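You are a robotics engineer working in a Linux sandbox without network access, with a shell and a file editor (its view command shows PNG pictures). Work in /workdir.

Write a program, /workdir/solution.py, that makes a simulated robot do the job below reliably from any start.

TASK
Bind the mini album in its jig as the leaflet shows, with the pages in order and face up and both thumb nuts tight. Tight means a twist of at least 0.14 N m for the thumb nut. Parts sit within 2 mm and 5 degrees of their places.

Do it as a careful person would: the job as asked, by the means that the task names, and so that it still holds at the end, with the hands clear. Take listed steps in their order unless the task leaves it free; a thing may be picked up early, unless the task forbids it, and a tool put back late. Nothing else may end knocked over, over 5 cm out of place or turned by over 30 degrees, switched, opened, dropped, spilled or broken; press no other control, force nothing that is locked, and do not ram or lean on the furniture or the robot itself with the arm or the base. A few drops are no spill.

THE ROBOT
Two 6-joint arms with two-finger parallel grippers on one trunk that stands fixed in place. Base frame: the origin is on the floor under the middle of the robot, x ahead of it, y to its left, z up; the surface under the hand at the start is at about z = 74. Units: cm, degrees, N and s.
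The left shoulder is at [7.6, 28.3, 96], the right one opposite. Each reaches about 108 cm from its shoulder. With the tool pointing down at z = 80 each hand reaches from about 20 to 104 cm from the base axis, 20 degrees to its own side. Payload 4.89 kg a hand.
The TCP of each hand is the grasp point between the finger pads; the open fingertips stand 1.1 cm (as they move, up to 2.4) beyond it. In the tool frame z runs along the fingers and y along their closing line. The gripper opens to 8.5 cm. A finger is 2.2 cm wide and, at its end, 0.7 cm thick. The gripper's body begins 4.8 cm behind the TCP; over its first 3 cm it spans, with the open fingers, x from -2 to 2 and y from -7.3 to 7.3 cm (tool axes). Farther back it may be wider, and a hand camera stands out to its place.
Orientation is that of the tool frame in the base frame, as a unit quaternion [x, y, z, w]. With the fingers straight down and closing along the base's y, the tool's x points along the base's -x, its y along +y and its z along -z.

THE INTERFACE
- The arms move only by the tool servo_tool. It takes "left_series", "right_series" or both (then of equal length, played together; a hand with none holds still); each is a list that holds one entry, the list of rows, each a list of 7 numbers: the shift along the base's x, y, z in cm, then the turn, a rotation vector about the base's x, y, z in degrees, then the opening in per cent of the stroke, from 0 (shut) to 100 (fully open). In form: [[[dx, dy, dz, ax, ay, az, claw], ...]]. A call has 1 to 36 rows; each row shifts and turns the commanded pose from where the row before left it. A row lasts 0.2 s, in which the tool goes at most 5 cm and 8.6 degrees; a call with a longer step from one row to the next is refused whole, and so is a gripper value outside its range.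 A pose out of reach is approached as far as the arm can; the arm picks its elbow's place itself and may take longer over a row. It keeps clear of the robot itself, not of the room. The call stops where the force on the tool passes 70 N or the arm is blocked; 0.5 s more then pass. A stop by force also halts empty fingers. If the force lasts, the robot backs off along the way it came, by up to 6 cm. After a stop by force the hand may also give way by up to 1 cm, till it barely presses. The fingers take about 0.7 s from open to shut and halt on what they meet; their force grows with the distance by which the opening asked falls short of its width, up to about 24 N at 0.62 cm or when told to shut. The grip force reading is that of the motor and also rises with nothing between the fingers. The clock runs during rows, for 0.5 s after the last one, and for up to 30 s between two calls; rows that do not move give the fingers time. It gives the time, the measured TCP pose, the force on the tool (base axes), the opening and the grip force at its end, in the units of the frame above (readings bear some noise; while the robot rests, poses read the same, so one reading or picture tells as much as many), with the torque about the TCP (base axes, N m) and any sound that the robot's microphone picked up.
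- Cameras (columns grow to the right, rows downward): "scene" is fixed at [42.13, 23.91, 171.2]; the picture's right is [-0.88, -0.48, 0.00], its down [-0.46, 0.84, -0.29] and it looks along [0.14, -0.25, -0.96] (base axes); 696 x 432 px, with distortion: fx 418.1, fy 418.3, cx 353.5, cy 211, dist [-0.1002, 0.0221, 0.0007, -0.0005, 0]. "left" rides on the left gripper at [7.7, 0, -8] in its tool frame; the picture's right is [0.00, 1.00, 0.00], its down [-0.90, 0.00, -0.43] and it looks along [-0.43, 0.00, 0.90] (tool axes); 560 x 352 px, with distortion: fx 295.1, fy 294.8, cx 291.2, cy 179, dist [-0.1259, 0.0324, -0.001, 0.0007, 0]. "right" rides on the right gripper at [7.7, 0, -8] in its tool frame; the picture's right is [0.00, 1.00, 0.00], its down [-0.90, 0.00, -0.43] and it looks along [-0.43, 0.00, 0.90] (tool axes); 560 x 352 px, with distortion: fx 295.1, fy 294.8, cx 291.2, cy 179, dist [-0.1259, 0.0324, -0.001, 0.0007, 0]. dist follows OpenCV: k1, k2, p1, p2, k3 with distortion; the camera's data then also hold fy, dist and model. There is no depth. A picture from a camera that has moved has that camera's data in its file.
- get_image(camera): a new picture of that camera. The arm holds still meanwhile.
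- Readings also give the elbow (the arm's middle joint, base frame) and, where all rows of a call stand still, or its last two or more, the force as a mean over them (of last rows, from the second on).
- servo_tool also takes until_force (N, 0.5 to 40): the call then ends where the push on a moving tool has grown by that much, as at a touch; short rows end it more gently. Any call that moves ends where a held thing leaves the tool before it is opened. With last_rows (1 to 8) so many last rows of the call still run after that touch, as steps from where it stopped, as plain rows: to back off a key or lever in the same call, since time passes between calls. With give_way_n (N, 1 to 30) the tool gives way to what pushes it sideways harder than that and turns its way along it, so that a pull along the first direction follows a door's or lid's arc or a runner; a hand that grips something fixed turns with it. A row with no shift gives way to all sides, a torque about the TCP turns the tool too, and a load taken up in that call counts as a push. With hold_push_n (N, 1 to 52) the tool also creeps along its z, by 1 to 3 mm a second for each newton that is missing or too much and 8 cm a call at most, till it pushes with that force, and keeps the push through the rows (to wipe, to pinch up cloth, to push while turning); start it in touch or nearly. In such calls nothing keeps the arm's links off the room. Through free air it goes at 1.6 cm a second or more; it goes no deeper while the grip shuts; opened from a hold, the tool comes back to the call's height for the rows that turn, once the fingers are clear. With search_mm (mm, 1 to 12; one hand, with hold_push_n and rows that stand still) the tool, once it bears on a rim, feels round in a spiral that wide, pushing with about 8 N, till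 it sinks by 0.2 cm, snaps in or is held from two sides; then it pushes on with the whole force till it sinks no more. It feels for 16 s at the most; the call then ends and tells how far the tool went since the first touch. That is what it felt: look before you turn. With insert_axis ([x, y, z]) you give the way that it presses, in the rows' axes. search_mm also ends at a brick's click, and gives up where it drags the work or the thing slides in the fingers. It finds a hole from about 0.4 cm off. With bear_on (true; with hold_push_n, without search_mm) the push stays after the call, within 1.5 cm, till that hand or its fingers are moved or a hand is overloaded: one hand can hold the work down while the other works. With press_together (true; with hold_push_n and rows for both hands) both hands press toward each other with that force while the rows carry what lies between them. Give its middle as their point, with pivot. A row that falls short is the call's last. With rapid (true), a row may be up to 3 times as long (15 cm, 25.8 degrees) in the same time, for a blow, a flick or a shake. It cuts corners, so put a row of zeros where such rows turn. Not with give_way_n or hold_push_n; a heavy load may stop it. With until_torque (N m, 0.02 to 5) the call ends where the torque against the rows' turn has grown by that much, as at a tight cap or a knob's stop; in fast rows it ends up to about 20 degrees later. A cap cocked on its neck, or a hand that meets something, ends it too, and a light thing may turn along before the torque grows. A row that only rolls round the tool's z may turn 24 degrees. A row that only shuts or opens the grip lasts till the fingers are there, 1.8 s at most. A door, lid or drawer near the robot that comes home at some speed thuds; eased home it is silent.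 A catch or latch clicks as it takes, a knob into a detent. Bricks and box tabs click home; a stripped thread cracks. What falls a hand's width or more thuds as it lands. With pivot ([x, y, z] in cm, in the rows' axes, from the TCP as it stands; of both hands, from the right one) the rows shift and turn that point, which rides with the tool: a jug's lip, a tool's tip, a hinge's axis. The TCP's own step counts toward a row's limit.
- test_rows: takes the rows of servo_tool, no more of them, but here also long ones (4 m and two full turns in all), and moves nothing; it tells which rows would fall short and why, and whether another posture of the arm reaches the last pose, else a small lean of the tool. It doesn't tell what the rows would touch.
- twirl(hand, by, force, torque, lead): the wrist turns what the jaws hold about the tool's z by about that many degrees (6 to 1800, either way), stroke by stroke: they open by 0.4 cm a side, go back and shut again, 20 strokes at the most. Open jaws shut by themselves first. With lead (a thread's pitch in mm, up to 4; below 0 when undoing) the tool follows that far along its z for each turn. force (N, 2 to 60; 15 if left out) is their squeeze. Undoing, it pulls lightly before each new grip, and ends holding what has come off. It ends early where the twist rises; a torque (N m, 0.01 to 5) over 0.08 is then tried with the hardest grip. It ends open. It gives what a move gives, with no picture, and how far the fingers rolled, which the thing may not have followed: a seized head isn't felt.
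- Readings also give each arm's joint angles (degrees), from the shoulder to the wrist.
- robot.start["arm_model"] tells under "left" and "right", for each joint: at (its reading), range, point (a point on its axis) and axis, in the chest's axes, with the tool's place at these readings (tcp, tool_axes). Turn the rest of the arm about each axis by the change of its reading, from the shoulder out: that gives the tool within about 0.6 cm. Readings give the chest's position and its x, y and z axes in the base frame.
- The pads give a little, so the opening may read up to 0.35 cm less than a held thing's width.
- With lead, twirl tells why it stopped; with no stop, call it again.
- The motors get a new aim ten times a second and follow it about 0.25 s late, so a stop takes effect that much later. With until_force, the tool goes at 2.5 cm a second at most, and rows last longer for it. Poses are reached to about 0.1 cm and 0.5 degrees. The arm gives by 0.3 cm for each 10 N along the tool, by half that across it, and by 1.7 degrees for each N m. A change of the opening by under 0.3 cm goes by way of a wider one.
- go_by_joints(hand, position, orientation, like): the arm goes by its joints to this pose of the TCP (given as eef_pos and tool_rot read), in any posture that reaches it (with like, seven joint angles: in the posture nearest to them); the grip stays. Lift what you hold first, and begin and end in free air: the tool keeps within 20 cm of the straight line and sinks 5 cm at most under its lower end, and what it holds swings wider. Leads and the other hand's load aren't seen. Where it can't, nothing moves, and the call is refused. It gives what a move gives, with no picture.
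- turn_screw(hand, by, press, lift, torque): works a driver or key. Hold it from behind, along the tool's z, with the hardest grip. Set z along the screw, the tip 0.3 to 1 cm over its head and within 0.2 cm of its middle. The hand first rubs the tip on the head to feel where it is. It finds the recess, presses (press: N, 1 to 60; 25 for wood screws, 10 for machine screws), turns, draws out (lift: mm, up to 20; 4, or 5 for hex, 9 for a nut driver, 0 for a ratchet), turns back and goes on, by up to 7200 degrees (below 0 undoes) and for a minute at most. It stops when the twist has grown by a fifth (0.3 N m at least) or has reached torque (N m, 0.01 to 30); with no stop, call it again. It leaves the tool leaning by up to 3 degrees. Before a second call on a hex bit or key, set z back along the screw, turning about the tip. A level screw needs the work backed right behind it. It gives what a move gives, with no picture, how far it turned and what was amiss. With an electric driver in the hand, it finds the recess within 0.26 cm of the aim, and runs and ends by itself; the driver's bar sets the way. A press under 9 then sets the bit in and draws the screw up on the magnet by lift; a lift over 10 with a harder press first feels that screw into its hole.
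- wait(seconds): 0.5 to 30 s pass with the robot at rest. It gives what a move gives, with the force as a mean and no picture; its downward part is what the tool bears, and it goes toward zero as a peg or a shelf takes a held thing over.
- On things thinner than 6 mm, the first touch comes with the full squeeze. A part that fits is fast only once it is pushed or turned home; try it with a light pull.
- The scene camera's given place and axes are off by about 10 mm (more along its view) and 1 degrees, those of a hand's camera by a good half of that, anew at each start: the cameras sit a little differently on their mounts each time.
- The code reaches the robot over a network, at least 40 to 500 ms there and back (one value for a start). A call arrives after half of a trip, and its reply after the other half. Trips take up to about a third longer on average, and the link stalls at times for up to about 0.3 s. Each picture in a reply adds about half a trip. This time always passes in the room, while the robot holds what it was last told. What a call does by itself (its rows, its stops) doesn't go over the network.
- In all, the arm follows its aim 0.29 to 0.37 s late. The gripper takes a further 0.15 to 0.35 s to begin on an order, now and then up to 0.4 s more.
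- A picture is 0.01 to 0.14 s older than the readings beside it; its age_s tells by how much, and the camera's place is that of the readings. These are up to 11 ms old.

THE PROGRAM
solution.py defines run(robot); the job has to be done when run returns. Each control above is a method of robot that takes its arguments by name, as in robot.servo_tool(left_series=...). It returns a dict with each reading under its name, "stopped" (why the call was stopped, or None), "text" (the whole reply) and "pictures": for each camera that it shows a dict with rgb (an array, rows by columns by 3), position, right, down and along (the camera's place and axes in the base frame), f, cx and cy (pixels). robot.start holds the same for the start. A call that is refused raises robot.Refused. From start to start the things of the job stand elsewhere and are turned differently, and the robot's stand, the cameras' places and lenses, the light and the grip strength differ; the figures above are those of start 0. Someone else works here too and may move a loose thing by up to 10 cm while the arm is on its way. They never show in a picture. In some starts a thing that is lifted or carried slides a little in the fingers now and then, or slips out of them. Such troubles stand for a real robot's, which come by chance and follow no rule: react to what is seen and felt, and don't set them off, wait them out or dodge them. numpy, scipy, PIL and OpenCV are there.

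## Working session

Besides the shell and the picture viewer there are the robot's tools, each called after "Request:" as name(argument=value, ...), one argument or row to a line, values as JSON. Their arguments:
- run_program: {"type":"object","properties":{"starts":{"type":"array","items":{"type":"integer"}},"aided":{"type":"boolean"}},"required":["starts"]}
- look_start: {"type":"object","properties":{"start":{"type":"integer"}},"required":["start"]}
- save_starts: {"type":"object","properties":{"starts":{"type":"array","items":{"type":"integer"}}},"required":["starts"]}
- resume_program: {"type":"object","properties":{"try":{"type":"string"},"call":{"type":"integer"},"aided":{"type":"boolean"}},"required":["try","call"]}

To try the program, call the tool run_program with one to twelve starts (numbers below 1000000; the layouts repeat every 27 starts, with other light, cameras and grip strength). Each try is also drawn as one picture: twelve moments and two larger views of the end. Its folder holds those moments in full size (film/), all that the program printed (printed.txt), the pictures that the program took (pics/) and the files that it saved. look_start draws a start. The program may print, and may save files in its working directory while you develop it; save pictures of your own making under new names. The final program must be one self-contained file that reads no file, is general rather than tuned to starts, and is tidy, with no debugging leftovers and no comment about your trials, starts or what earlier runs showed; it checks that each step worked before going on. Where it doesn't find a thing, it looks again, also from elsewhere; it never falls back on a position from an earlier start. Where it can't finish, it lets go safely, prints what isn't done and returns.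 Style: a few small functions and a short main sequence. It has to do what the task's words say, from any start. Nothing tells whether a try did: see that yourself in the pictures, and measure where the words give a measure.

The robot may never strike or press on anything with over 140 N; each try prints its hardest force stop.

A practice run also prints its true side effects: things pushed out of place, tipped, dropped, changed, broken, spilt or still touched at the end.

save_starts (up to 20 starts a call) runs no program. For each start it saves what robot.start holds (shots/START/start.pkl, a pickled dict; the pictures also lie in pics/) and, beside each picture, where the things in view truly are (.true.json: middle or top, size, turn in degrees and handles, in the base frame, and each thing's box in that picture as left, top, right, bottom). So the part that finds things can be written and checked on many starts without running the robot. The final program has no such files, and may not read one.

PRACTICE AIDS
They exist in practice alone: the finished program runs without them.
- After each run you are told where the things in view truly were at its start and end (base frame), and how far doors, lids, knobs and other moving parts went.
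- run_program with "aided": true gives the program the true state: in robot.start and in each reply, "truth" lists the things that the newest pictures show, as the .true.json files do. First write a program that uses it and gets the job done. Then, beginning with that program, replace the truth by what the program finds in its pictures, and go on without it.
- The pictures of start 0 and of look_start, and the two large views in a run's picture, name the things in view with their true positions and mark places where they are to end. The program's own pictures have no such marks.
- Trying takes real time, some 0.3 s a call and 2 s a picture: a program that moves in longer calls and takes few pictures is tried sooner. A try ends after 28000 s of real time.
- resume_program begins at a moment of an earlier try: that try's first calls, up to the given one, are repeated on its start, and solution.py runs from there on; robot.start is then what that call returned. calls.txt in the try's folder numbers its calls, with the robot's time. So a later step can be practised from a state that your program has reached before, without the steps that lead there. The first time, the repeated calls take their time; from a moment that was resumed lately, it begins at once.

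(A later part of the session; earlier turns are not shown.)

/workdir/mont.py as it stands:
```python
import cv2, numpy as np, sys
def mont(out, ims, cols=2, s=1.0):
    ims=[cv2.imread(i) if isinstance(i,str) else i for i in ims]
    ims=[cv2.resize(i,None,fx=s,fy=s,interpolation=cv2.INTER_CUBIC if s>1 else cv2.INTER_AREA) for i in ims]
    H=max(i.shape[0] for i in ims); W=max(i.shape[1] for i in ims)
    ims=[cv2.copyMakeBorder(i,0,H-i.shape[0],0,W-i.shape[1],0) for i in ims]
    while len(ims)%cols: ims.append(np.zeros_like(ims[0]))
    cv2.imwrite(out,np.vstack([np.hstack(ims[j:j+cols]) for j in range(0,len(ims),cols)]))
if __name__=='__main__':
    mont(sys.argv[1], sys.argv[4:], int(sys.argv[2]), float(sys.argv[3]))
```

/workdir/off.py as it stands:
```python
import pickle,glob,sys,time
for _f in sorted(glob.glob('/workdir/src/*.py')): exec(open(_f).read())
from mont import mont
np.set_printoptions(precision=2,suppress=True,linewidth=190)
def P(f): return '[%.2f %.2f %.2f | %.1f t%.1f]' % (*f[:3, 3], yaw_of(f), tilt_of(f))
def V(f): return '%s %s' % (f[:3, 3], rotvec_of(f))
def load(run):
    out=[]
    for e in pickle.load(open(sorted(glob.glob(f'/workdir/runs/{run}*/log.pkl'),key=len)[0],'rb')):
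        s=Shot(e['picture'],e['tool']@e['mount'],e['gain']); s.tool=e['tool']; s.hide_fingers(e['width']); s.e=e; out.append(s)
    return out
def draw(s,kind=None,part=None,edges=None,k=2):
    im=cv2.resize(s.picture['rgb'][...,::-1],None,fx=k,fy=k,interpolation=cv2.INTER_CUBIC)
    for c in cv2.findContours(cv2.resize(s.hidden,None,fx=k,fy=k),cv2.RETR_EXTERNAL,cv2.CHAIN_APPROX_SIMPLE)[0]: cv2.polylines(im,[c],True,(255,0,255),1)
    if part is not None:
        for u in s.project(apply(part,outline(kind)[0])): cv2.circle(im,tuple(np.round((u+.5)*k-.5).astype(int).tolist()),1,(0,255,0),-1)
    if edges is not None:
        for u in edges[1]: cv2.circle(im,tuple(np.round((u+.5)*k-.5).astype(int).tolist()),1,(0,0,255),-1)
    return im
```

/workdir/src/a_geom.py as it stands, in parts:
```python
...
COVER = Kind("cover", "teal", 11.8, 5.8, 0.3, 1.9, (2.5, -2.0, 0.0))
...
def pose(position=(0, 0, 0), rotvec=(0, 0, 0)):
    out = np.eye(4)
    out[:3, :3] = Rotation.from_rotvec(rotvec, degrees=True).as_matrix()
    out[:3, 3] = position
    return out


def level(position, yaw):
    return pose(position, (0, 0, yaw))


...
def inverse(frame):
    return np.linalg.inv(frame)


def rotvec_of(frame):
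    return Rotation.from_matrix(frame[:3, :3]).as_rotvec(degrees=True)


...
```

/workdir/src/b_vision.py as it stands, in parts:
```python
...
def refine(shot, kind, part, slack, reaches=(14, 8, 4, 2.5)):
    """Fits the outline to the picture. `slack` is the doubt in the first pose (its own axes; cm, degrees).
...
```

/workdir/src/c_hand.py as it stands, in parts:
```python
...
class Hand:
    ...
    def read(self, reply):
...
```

Request:
resume_program(
  try="022_start3",
  call=240,
)

```text
start 3: the program ran to its end; ended at 477 s after 22 calls; force stops 0; side effects: none; picture: runs/023_start3/film.png
truly, at the start (base frame, cm): album page middle [66.3, -25.1, 75.4], turned -108.0 degrees; spacer strip middle [92.9, 20.5, 75.3], turned -94.0 degrees; album page middle [85.7, 21.0, 75.4], turned -94.0 degrees; spacer strip middle [83.0, -30.5, 75.3], turned -108.0 degrees; album page middle [68.9, 22.3, 75.4], turned -94.0 degrees; spacer strip middle [88.1, -32.1, 75.3], turned -108.0 degrees; album page middle [77.3, 21.7, 75.3], turned -94.0 degrees; album cover middle [74.9, -27.9, 75.3], turned -108.0 degrees; thumb nut middle [82.0, 10.4, 74.7], turned 80.0 degrees; thumb nut middle [82.1, -14.4, 74.7], turned 72.0 degrees; ribbed rest middle [76.8, -28.5, 74.6], turned -108.0 degrees; ribbed rest middle [80.2, 21.4, 74.6], turned -94.0 degrees; album back board middle [76.1, -2.0, 76.8], turned -90.0 degrees
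truly, at the end (base frame, cm): album page middle [76.0, -2.1, 76.0], turned -90.0 degrees; album page middle [76.0, -2.1, 76.5], turned -90.0 degrees; album page middle [76.1, -2.1, 77.0], turned -90.0 degrees; album cover middle [76.1, -2.0, 77.6], turned -90.0 degrees; thumb nut middle [78.0, 1.8, 78.3], turned 84.0 degrees; thumb nut middle [82.1, -14.4, 74.7], turned 72.0 degrees; album back board middle [76.0, -2.0, 77.0], turned -90.0 degrees; ribbed rest middle [80.2, 21.4, 74.6], turned -94.0 degrees; leaflet middle [109.3, 4.2, 87.1], turned -86.0 degrees; ribbed rest middle [76.8, -28.5, 74.6], turned -108.0 degrees; clock tower middle [66.7, -69.0, 76.0], turned -90.0 degrees; house roof middle [78.7, -65.5, 77.9], turned -90.0 degrees
start yaw -28.8 [77.98  1.78 80.32] F [ 0.7 -0.3 -0.5] T [-0.01, 0.01, 0.01] w 2.15 9.6 t 431.4 stopped in row 9 (left hand): the torque grew by the amount  []
open yaw -28.4 [78.05  1.71 80.29] F [-0.2 -0.5 -0.6] T [-0.02, -0.03, 0.04] w 3.13 0.1 t 435.2  []
shut yaw -28.4 [78.    1.8  80.29] F [-0.04  0.24  0.14] T [-0.01, 0.01, 0.02] w 2.15 25.0 t 437.0  []
stroke 0.18 yaw -57.2 [78.13  1.86 80.26] F [-0.7  0.8  0.7] T [0.01, 0.05, -0.06] w 2.15 24.6 t 442.1 stopped in row 16 (left hand): the torque grew by the amount []
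wait yaw -57.2 [78.15  1.86 80.26] F [-0.82  0.63  0.19] T [-0.02, 0.06, -0.03] w 2.15 24.9 t 443.6  []
open yaw -57.2 [77.96  1.77 80.29] F [-0.5  0.6 -0.7] T [0.0, 0.05, -0.01] w 3.15 0.1 t 446.2  []
shut yaw -57.0 [77.97  1.82 80.29] F [0.42 1.6  0.31] T [0.01, -0.04, 0.12] w 2.2 25.1 t 448.0  []
stroke 0.18 yaw -106.8 [77.94  1.61 80.13] F [-1.  -2.8  5.1] T [0.0, 0.3, 0.18] w 2.2 25.4 t 456.5  []
wait yaw -106.8 [77.94  1.61 80.12] F [-1.26 -2.06  5.73] T [-0.04, 0.31, 0.11] w 2.2 24.7 t 458.1  []
open yaw -106.8 [77.98  1.71 80.3 ] F [ 0.6 -0.6  0. ] T [-0.01, 0.01, 0.0] w 3.08 0.1 t 463.3  []
shut yaw -106.8 [77.97  1.71 80.31] F [-0.5   0.14  0.4 ] T [0.04, 0.11, -0.02] w 2.19 25.2 t 464.8  []
stroke 0.16 yaw -123.5 [78.03  1.78 80.22] F [ 0.1  1.1 -0.2] T [0.06, 0.07, -0.06] w 2.15 25.0 t 468.5 stopped in row 11 (left hand): the torque grew by the amount []
wait yaw -123.5 [78.01  1.76 80.22] F [ 0.15  0.48 -0.03] T [0.04, 0.03, -0.01] w 2.15 25.0 t 470.1  []
t: 470.1
left_eef_pos: [78.01, 1.76, 80.22]
left_tool_rot: [0.881, 0.473, -0.001, -0.002]
left_force: [0.1, 1.2, 0.4]
left_mean force: [0.15, 0.48, -0.03]
left_wrist_torque: [0.04, 0.03, -0.01]
left_width: 2.15
left_grasp_force: 25.0
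left_joint angles: [19.9, 56.3, 0.0, 56.4, 112.5, 90.1, -103.6]
left_elbow: [38.93, 29.14, 119.54]
right_eef_pos: [51.92, -36.19, 96.87]
right_tool_rot: [0.001, 1.0, -0.001, 0.003]
right_force: [0.4, -0.1, 0.2]
right_mean force: [0.34, 0.11, 0.25]
right_wrist_torque: [0.02, 0.04, -0.01]
right_width: 8.49
right_grasp_force: 0.0
right_joint angles: [-9.6, -1.2, 0.0, 117.7, 116.7, 90.1, -9.5]
right_elbow: [4.95, -41.12, 138.16]
chest position: [0.0, -0.0, 96.02]
chest axes: [[1.0, 0.0, 0.0], [0.0, 1.0, 0.0], [0.0, 0.0, 1.0]]
-0.06646157023999422
```

```bash
cd /workdir; head -14 runs/023*/printed.txt | cut -c1-220
```

```text
start yaw -28.8 [77.98  1.78 80.32] F [ 0.7 -0.3 -0.5] T [-0.01, 0.01, 0.01] w 2.15 9.6 t 431.4 stopped in row 9 (left hand): the torque grew by the amount  []
open yaw -28.4 [78.05  1.71 80.29] F [-0.2 -0.5 -0.6] T [-0.02, -0.03, 0.04] w 3.13 0.1 t 435.2  []
shut yaw -28.4 [78.    1.8  80.29] F [-0.04  0.24  0.14] T [-0.01, 0.01, 0.02] w 2.15 25.0 t 437.0  []
stroke 0.18 yaw -57.2 [78.13  1.86 80.26] F [-0.7  0.8  0.7] T [0.01, 0.05, -0.06] w 2.15 24.6 t 442.1 stopped in row 16 (left hand): the torque grew by the amount []
wait yaw -57.2 [78.15  1.86 80.26] F [-0.82  0.63  0.19] T [-0.02, 0.06, -0.03] w 2.15 24.9 t 443.6  []
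open yaw -57.2 [77.96  1.77 80.29] F [-0.5  0.6 -0.7] T [0.0, 0.05, -0.01] w 3.15 0.1 t 446.2  []
shut yaw -57.0 [77.97  1.82 80.29] F [0.42 1.6  0.31] T [0.01, -0.04, 0.12] w 2.2 25.1 t 448.0  []
stroke 0.18 yaw -106.8 [77.94  1.61 80.13] F [-1.  -2.8  5.1] T [0.0, 0.3, 0.18] w 2.2 25.4 t 456.5  []
wait yaw -106.8 [77.94  1.61 80.12] F [-1.26 -2.06  5.73] T [-0.04, 0.31, 0.11] w 2.2 24.7 t 458.1  []
open yaw -106.8 [77.98  1.71 80.3 ] F [ 0.6 -0.6  0. ] T [-0.01, 0.01, 0.0] w 3.08 0.1 t 463.3  []
shut yaw -106.8 [77.97  1.71 80.31] F [-0.5   0.14  0.4 ] T [0.04, 0.11, -0.02] w 2.19 25.2 t 464.8  []
stroke 0.16 yaw -123.5 [78.03  1.78 80.22] F [ 0.1  1.1 -0.2] T [0.06, 0.07, -0.06] w 2.15 25.0 t 468.5 stopped in row 11 (left hand): the torque grew by the amount []
wait yaw -123.5 [78.01  1.76 80.22] F [ 0.15  0.48 -0.03] T [0.04, 0.03, -0.01] w 2.15 25.0 t 470.1  []
t: 470.1
```

```bash
cd /workdir && cat > t1.py <<'E'
from off import *
import re,os
for r in sorted(glob.glob('runs/022*'))+['runs/023_start3']:
    n=os.path.basename(r)
    txt=open(('runs/022_start3' if n[:3]=='023' else r)+'/notes.txt').read()
    B={m[1]:level([float(v) for v in m[2].split()],float(m[3])) for m in re.finditer(r'mount (\w+) .*\[([^\[\]|]*)\| (\S+) t',txt)}
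    out=[]
    for s in load(n):
        if s.e['who']!='nut_gap': continue
        seat=B[s.e['side']]@pose((0,0,2.0))
        part,agree=refine(s,COVER,seat,(0.3,0.3,0.3,5,3,2),(14,8,4,2.5))
        d=inverse(seat)@part
        out.append('z%.2f r%.1f %.1f %.1f a%.2f'%(d[2,3],*rotvec_of(d),agree))
    print(n,' | '.join(out[:5]))
E
python3 t1.py
```

```text
022_start0 z0.05 r-0.0 0.0 0.2 a0.72 | z0.03 r-0.1 0.0 0.6 a0.75 | z0.03 r-0.3 0.1 0.2 a0.54 | z0.03 r-0.2 -0.2 0.3 a0.53
022_start11 z0.04 r0.2 -0.2 -0.4 a0.76 | z0.01 r-0.2 -0.0 0.3 a0.76 | z0.02 r0.0 -0.0 -0.2 a0.52 | z0.05 r-0.1 0.0 0.2 a0.52
022_start14 z0.03 r-0.2 -0.1 -0.2 a0.89 | z0.03 r-0.2 -0.2 -0.2 a0.70 | z0.02 r-0.4 -0.1 0.1 a0.70
022_start15 z0.06 r0.2 0.0 -0.3 a0.74 | z-0.02 r0.1 -0.1 0.5 a0.76 | z0.07 r-0.2 -0.3 0.1 a0.53 | z0.07 r-0.4 -0.5 0.5 a0.54
022_start16 z0.04 r-0.0 0.1 -0.2 a0.76 | z0.02 r-0.3 0.0 -0.2 a0.74 | z0.03 r-0.2 0.0 -0.6 a0.54 | z0.04 r-0.2 -0.1 0.1 a0.53
022_start18 z0.01 r0.3 -0.1 -0.5 a0.78 | z-0.00 r-0.1 -0.0 -0.2 a0.78 | z-0.02 r-0.0 -0.2 -0.8 a0.53 | z0.00 r0.1 -0.2 -0.2 a0.53
022_start2 z0.35 r-3.1 -0.1 -0.7 a0.76 | z0.32 r-0.1 -2.5 0.6 a0.76 | z-0.00 r-0.3 0.0 0.3 a0.76 | z0.07 r-0.2 -0.1 0.2 a0.53 | z0.05 r-0.3 0.1 0.3 a0.52
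022_start23 
022_start3 z0.33 r-5.9 -0.3 1.7 a0.76 | z-0.00 r0.2 -0.2 -0.0 a0.04 | z-0.02 r0.7 -0.6 0.9 a0.08 | z-0.01 r0.0 -0.2 -0.2 a0.06 | z-0.03 r-0.5 -1.0 0.4 a0.06
022_start5 z0.03 r0.3 -0.1 0.2 a0.76 | z0.01 r-0.0 0.1 0.4 a0.74 | z0.05 r0.1 0.0 -0.0 a0.55 | z0.03 r-0.0 0.2 0.3 a0.55
022_start6 z-0.01 r0.1 -0.1 0.4 a0.74 | z-0.02 r-0.1 -0.1 -0.3 a0.74 | z-0.01 r-0.2 -0.1 -0.4 a0.75 | z-0.02 r-0.2 -0.0 -0.4 a0.74
022_start9 z0.00 r0.2 0.1 0.2 a0.76 | z-0.02 r-0.2 -0.1 -0.0 a0.74 | z0.05 r0.0 -0.2 -0.6 a0.50 | z0.03 r-0.1 -0.1 -0.1 a0.50
023_start3 z0.25 r-5.1 -0.0 0.1 a0.70
```

```bash
cd /workdir; ls; wc -l src/*.py; cat build.sh; cat src/c_hand.py
```

```text
base.py
build.sh
dev.py
exp1.py
exp2.py
exp3.py
exp4.py
exp5.py
full.py
mont.py
my
off.py
pics
runs
shots
solution.py
src
src_old1
src_old2
start0
sum.py
t1.py
t2.py
t_reach.py
truth.pkl
vis0.py
  108 src/a_geom.py
  313 src/b_vision.py
  152 src/c_hand.py
  602 src/d_job.py
   29 src/e_main.py
 1204 total
#!/bin/bash
# usage: build.sh expfile [run call]
cd /workdir
if [ -n "$2" ]; then R="RESUME = ('$2', $3)"; else R="RESUME = None"; fi
(cat src/*.py dev.py; echo "$R"; cat $1) > solution.py
python3 -c "exec(open('solution.py').read())" && date


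# ---------------------------------------------------------------- the arms

STROKE = 8.5
PAN_AXIS, SHOULDER_Z = (6.0, 42.0), 96.0
ARM_LENGTH, WRIST_ASIDE, WRIST_OUT, TOOL_LENGTH = 81.7, 13.3, 10.0, 24.2


class Trouble(Exception):
    """A step did not work."""


class Hand:
    """One arm with its gripper and camera. `tool` is the measured pose and `aim` the commanded one."""

    def __init__(self, robot, side):
        self.robot, self.side = robot, side
        self.sign = 1 if side == "left" else -1
        self.read(robot.start)
        self.aim, self.opening = self.tool, self.width
        self.mount, self.gain = CAMERA_MOUNT, 1.0
        given = Shot.given_pose(robot.start["pictures"][side]) @ inverse(CAMERA_MOUNT)
        self.picture_offset = self.tool[:3, 3] - given[:3, 3]

    @property
    def middle_yaw(self):
        return -15 * self.sign

    def read(self, reply):
        rotation = Rotation.from_quat(reply[self.side + "_tool_rot"])
        self.tool = pose(reply[self.side + "_eef_pos"], rotation.as_rotvec(degrees=True))
        self.width = reply[self.side + "_width"]
        self.force = np.array(reply.get(self.side + "_mean force", reply[self.side + "_force"]))
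        self.stopped = reply["stopped"]
        self.text = reply["text"]
        self.reply = {k: v for k, v in reply.items() if k != "pictures"}

    def look(self):
        picture = self.robot.get_image(camera=self.side)["pictures"][self.side]
        tool = shifted(Shot.given_pose(picture) @ inverse(CAMERA_MOUNT), self.picture_offset)
        shot = Shot(picture, tool @ self.mount, self.gain)
        shot.tool = tool
        shot.hide_fingers(self.width)
        return shot

    def spare_reach(self, tool):
        """By how much the arm could still stretch at this pose."""
        wrist = tool[:3, 3] - TOOL_LENGTH * tool[:3, 2] - (PAN_AXIS[0], self.sign * PAN_AXIS[1], SHOULDER_Z)
        pan = np.arctan2(wrist[1], wrist[0]) + self.sign * np.arcsin(min(1.0, WRIST_ASIDE / np.hypot(*wrist[:2])))
        aside = np.array([-np.sin(pan), np.cos(pan), 0])
        outward = np.cross(tool[:3, 2], aside)
        end = wrist - aside * (wrist @ aside) - WRIST_OUT * outward / np.linalg.norm(outward)
        return ARM_LENGTH - np.linalg.norm(end)

    def leaned(self, tool, point, spare=1.0):
        """The pose, leaned about a point away from the shoulder by as little as brings it within reach."""
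        x, y = tool[:2, 3] - (PAN_AXIS[0], self.sign * PAN_AXIS[1])
        for angle in range(46):
            trial = turned(tool, angle * np.array([y, -x, 0]) / np.hypot(x, y), point)
            if self.spare_reach(trial) > spare:
                break
        return trial

    def lean_and_yaw(self, tool):
        """An orientation as a lean and a yaw that lies within the range of the wrist."""
        axis = np.cross((0, 0, -1), tool[:3, 2])
        lean = axis / max(np.linalg.norm(axis), 1e-9) * tilt_of(tool)
        yaw = yaw_of(pose(rotvec=-lean) @ tool @ FINGERS_DOWN)
        return np.r_[lean, (yaw - self.middle_yaw + 180) % 360 - 180 + self.middle_yaw]

    def rows(self, start, goal, step):
        first, last = self.lean_and_yaw(start), self.lean_and_yaw(goal)
        shift = goal[:3, 3] - start[:3, 3]
        count = int(max(np.linalg.norm(shift) / step, np.linalg.norm(last - first) / 7.5)) + 1
        turns = [pose(rotvec=way[:3]) @ level((0, 0, 0), way[3]) for way in np.linspace(first, last, count + 1)]
        claw = float(np.clip(100 * self.opening / STROKE, 0, 100))
        return [[*(shift / count).tolist(), *rotvec_of(b @ inverse(a)).tolist(), claw] for a, b in zip(turns, turns[1:])]

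    def send(self, rows, **guard):
        self.read(self.robot.servo_tool(**{self.side + "_series": [rows]}, **guard))

    def move(self, *goals, opening=None, step=4.0, still=0, **guard):
        """Goes through the poses, then rests for `still` rows. Tells whether nothing stopped it."""
        self.opening = self.opening if opening is None else opening
        way = [self.aim, *goals] + [goals[-1] if goals else self.aim] * still
        rows = [row for start, goal in zip(way, way[1:]) for row in self.rows(start, goal, step)]
        for first in range(0, len(rows), 36):
            self.send(rows[first:first + 36], **guard)
            if self.stopped:
                break
        miss = inverse(way[-1]) @ self.tool
        if not self.stopped and (np.linalg.norm(miss[:3, 3]) > 1.2 or np.linalg.norm(rotvec_of(miss)) > 3):
            self.stopped = "it fell short"
            note("SHORT", self.text[-400:])
        self.aim = self.tool if self.stopped else way[-1]
        return not self.stopped

    def grip(self, opening):
        return self.move(opening=opening, still=2)

    def work_down(self, goal):
        """Lowers the hand to a pose. Where it catches, it circles under a light push until it slips on."""
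        circle = [(np.cos(angle), np.sin(angle), 0) for angle in np.linspace(0, 2 * np.pi, 9)]
        for radius in (0.15, 0.25, 0.15, 0.35, 0.25):
            self.move(goal, step=0.25, until_force=4)
            left = self.tool[2, 3] - goal[2, 3]
            state("work_down %.2f" % left, self)
            if not self.stopped or left < 0.2 or self.is_empty():
                return True
            pushing = raised(goal, left - 0.2)
            self.move(*(shifted(pushing, radius * np.array(way)) for way in circle), pushing)
        return False

    def feel_for_post(self):
        """Feels round in a small spiral under a light push until what the hand holds sinks."""
        self.send(self.rows(self.aim, self.aim, 1.0) * 3, hold_push_n=6, search_mm=3)
        self.aim = self.tool

    def roll(self, yaw, opening, **guard):
        """Sets the grip, then turns the tool about its own axis to a yaw. Tells whether nothing stopped it."""
        self.opening = opening
        angle = self.lean_and_yaw(self.aim)[3] - yaw
        count = int(abs(angle) / 23.9) + 1
        claw = 100 * opening / STROKE
        self.send([[0, 0, 0, 0, 0, 0, claw]] + [[0, 0, 0, *(self.aim[:3, 2] * angle / count).tolist(), claw]] * count, **guard)
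        self.aim = self.tool if self.stopped else self.aim @ pose(rotvec=(0, 0, angle))
        return not self.stopped

    def twirl(self, angle, torque, pitch):
        """Turns a nut stroke by stroke and ends open. Gives the twist at which it stopped, or 0 if it did not."""
        self.read(self.robot.twirl(hand=self.side, by=angle, force=30, torque=torque, lead=pitch))
        self.aim, self.opening = self.tool, self.width
        state("twirl %s t %.0f" % (self.reply["fingers rolled"], self.reply["t"]), self)
        slip = re.search(r"at about ([0-9.]+) N m", self.stopped or "")
        return float(slip[1]) if slip else torque * ("rose to the torque" in (self.stopped or ""))

    def is_empty(self):
        """Whether the fingers, told to squeeze, have met nothing."""
        return self.width < self.opening + 0.25 and self.opening > 0

    def home_in(self, goal, tolerance=0.05):
        """Goes on toward a pose until the readings agree with it; the joints stick by about a millimetre."""
        for _ in range(5):
            error = goal[:3, 3] - self.tool[:3, 3]
            twist = rotvec_of(goal @ inverse(self.tool))
            if np.linalg.norm(error * (1, 1, 0.5)) < tolerance and np.linalg.norm(twist) < 0.4:
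                break
            self.aim = shifted(turned(self.tool, 0.25 * twist, self.tool[:3, 3]), 0.25 * error)
            if not self.move(goal, still=1):
                break
        return np.linalg.norm(goal[:3, 3] - self.tool[:3, 3]) < 0.3
```

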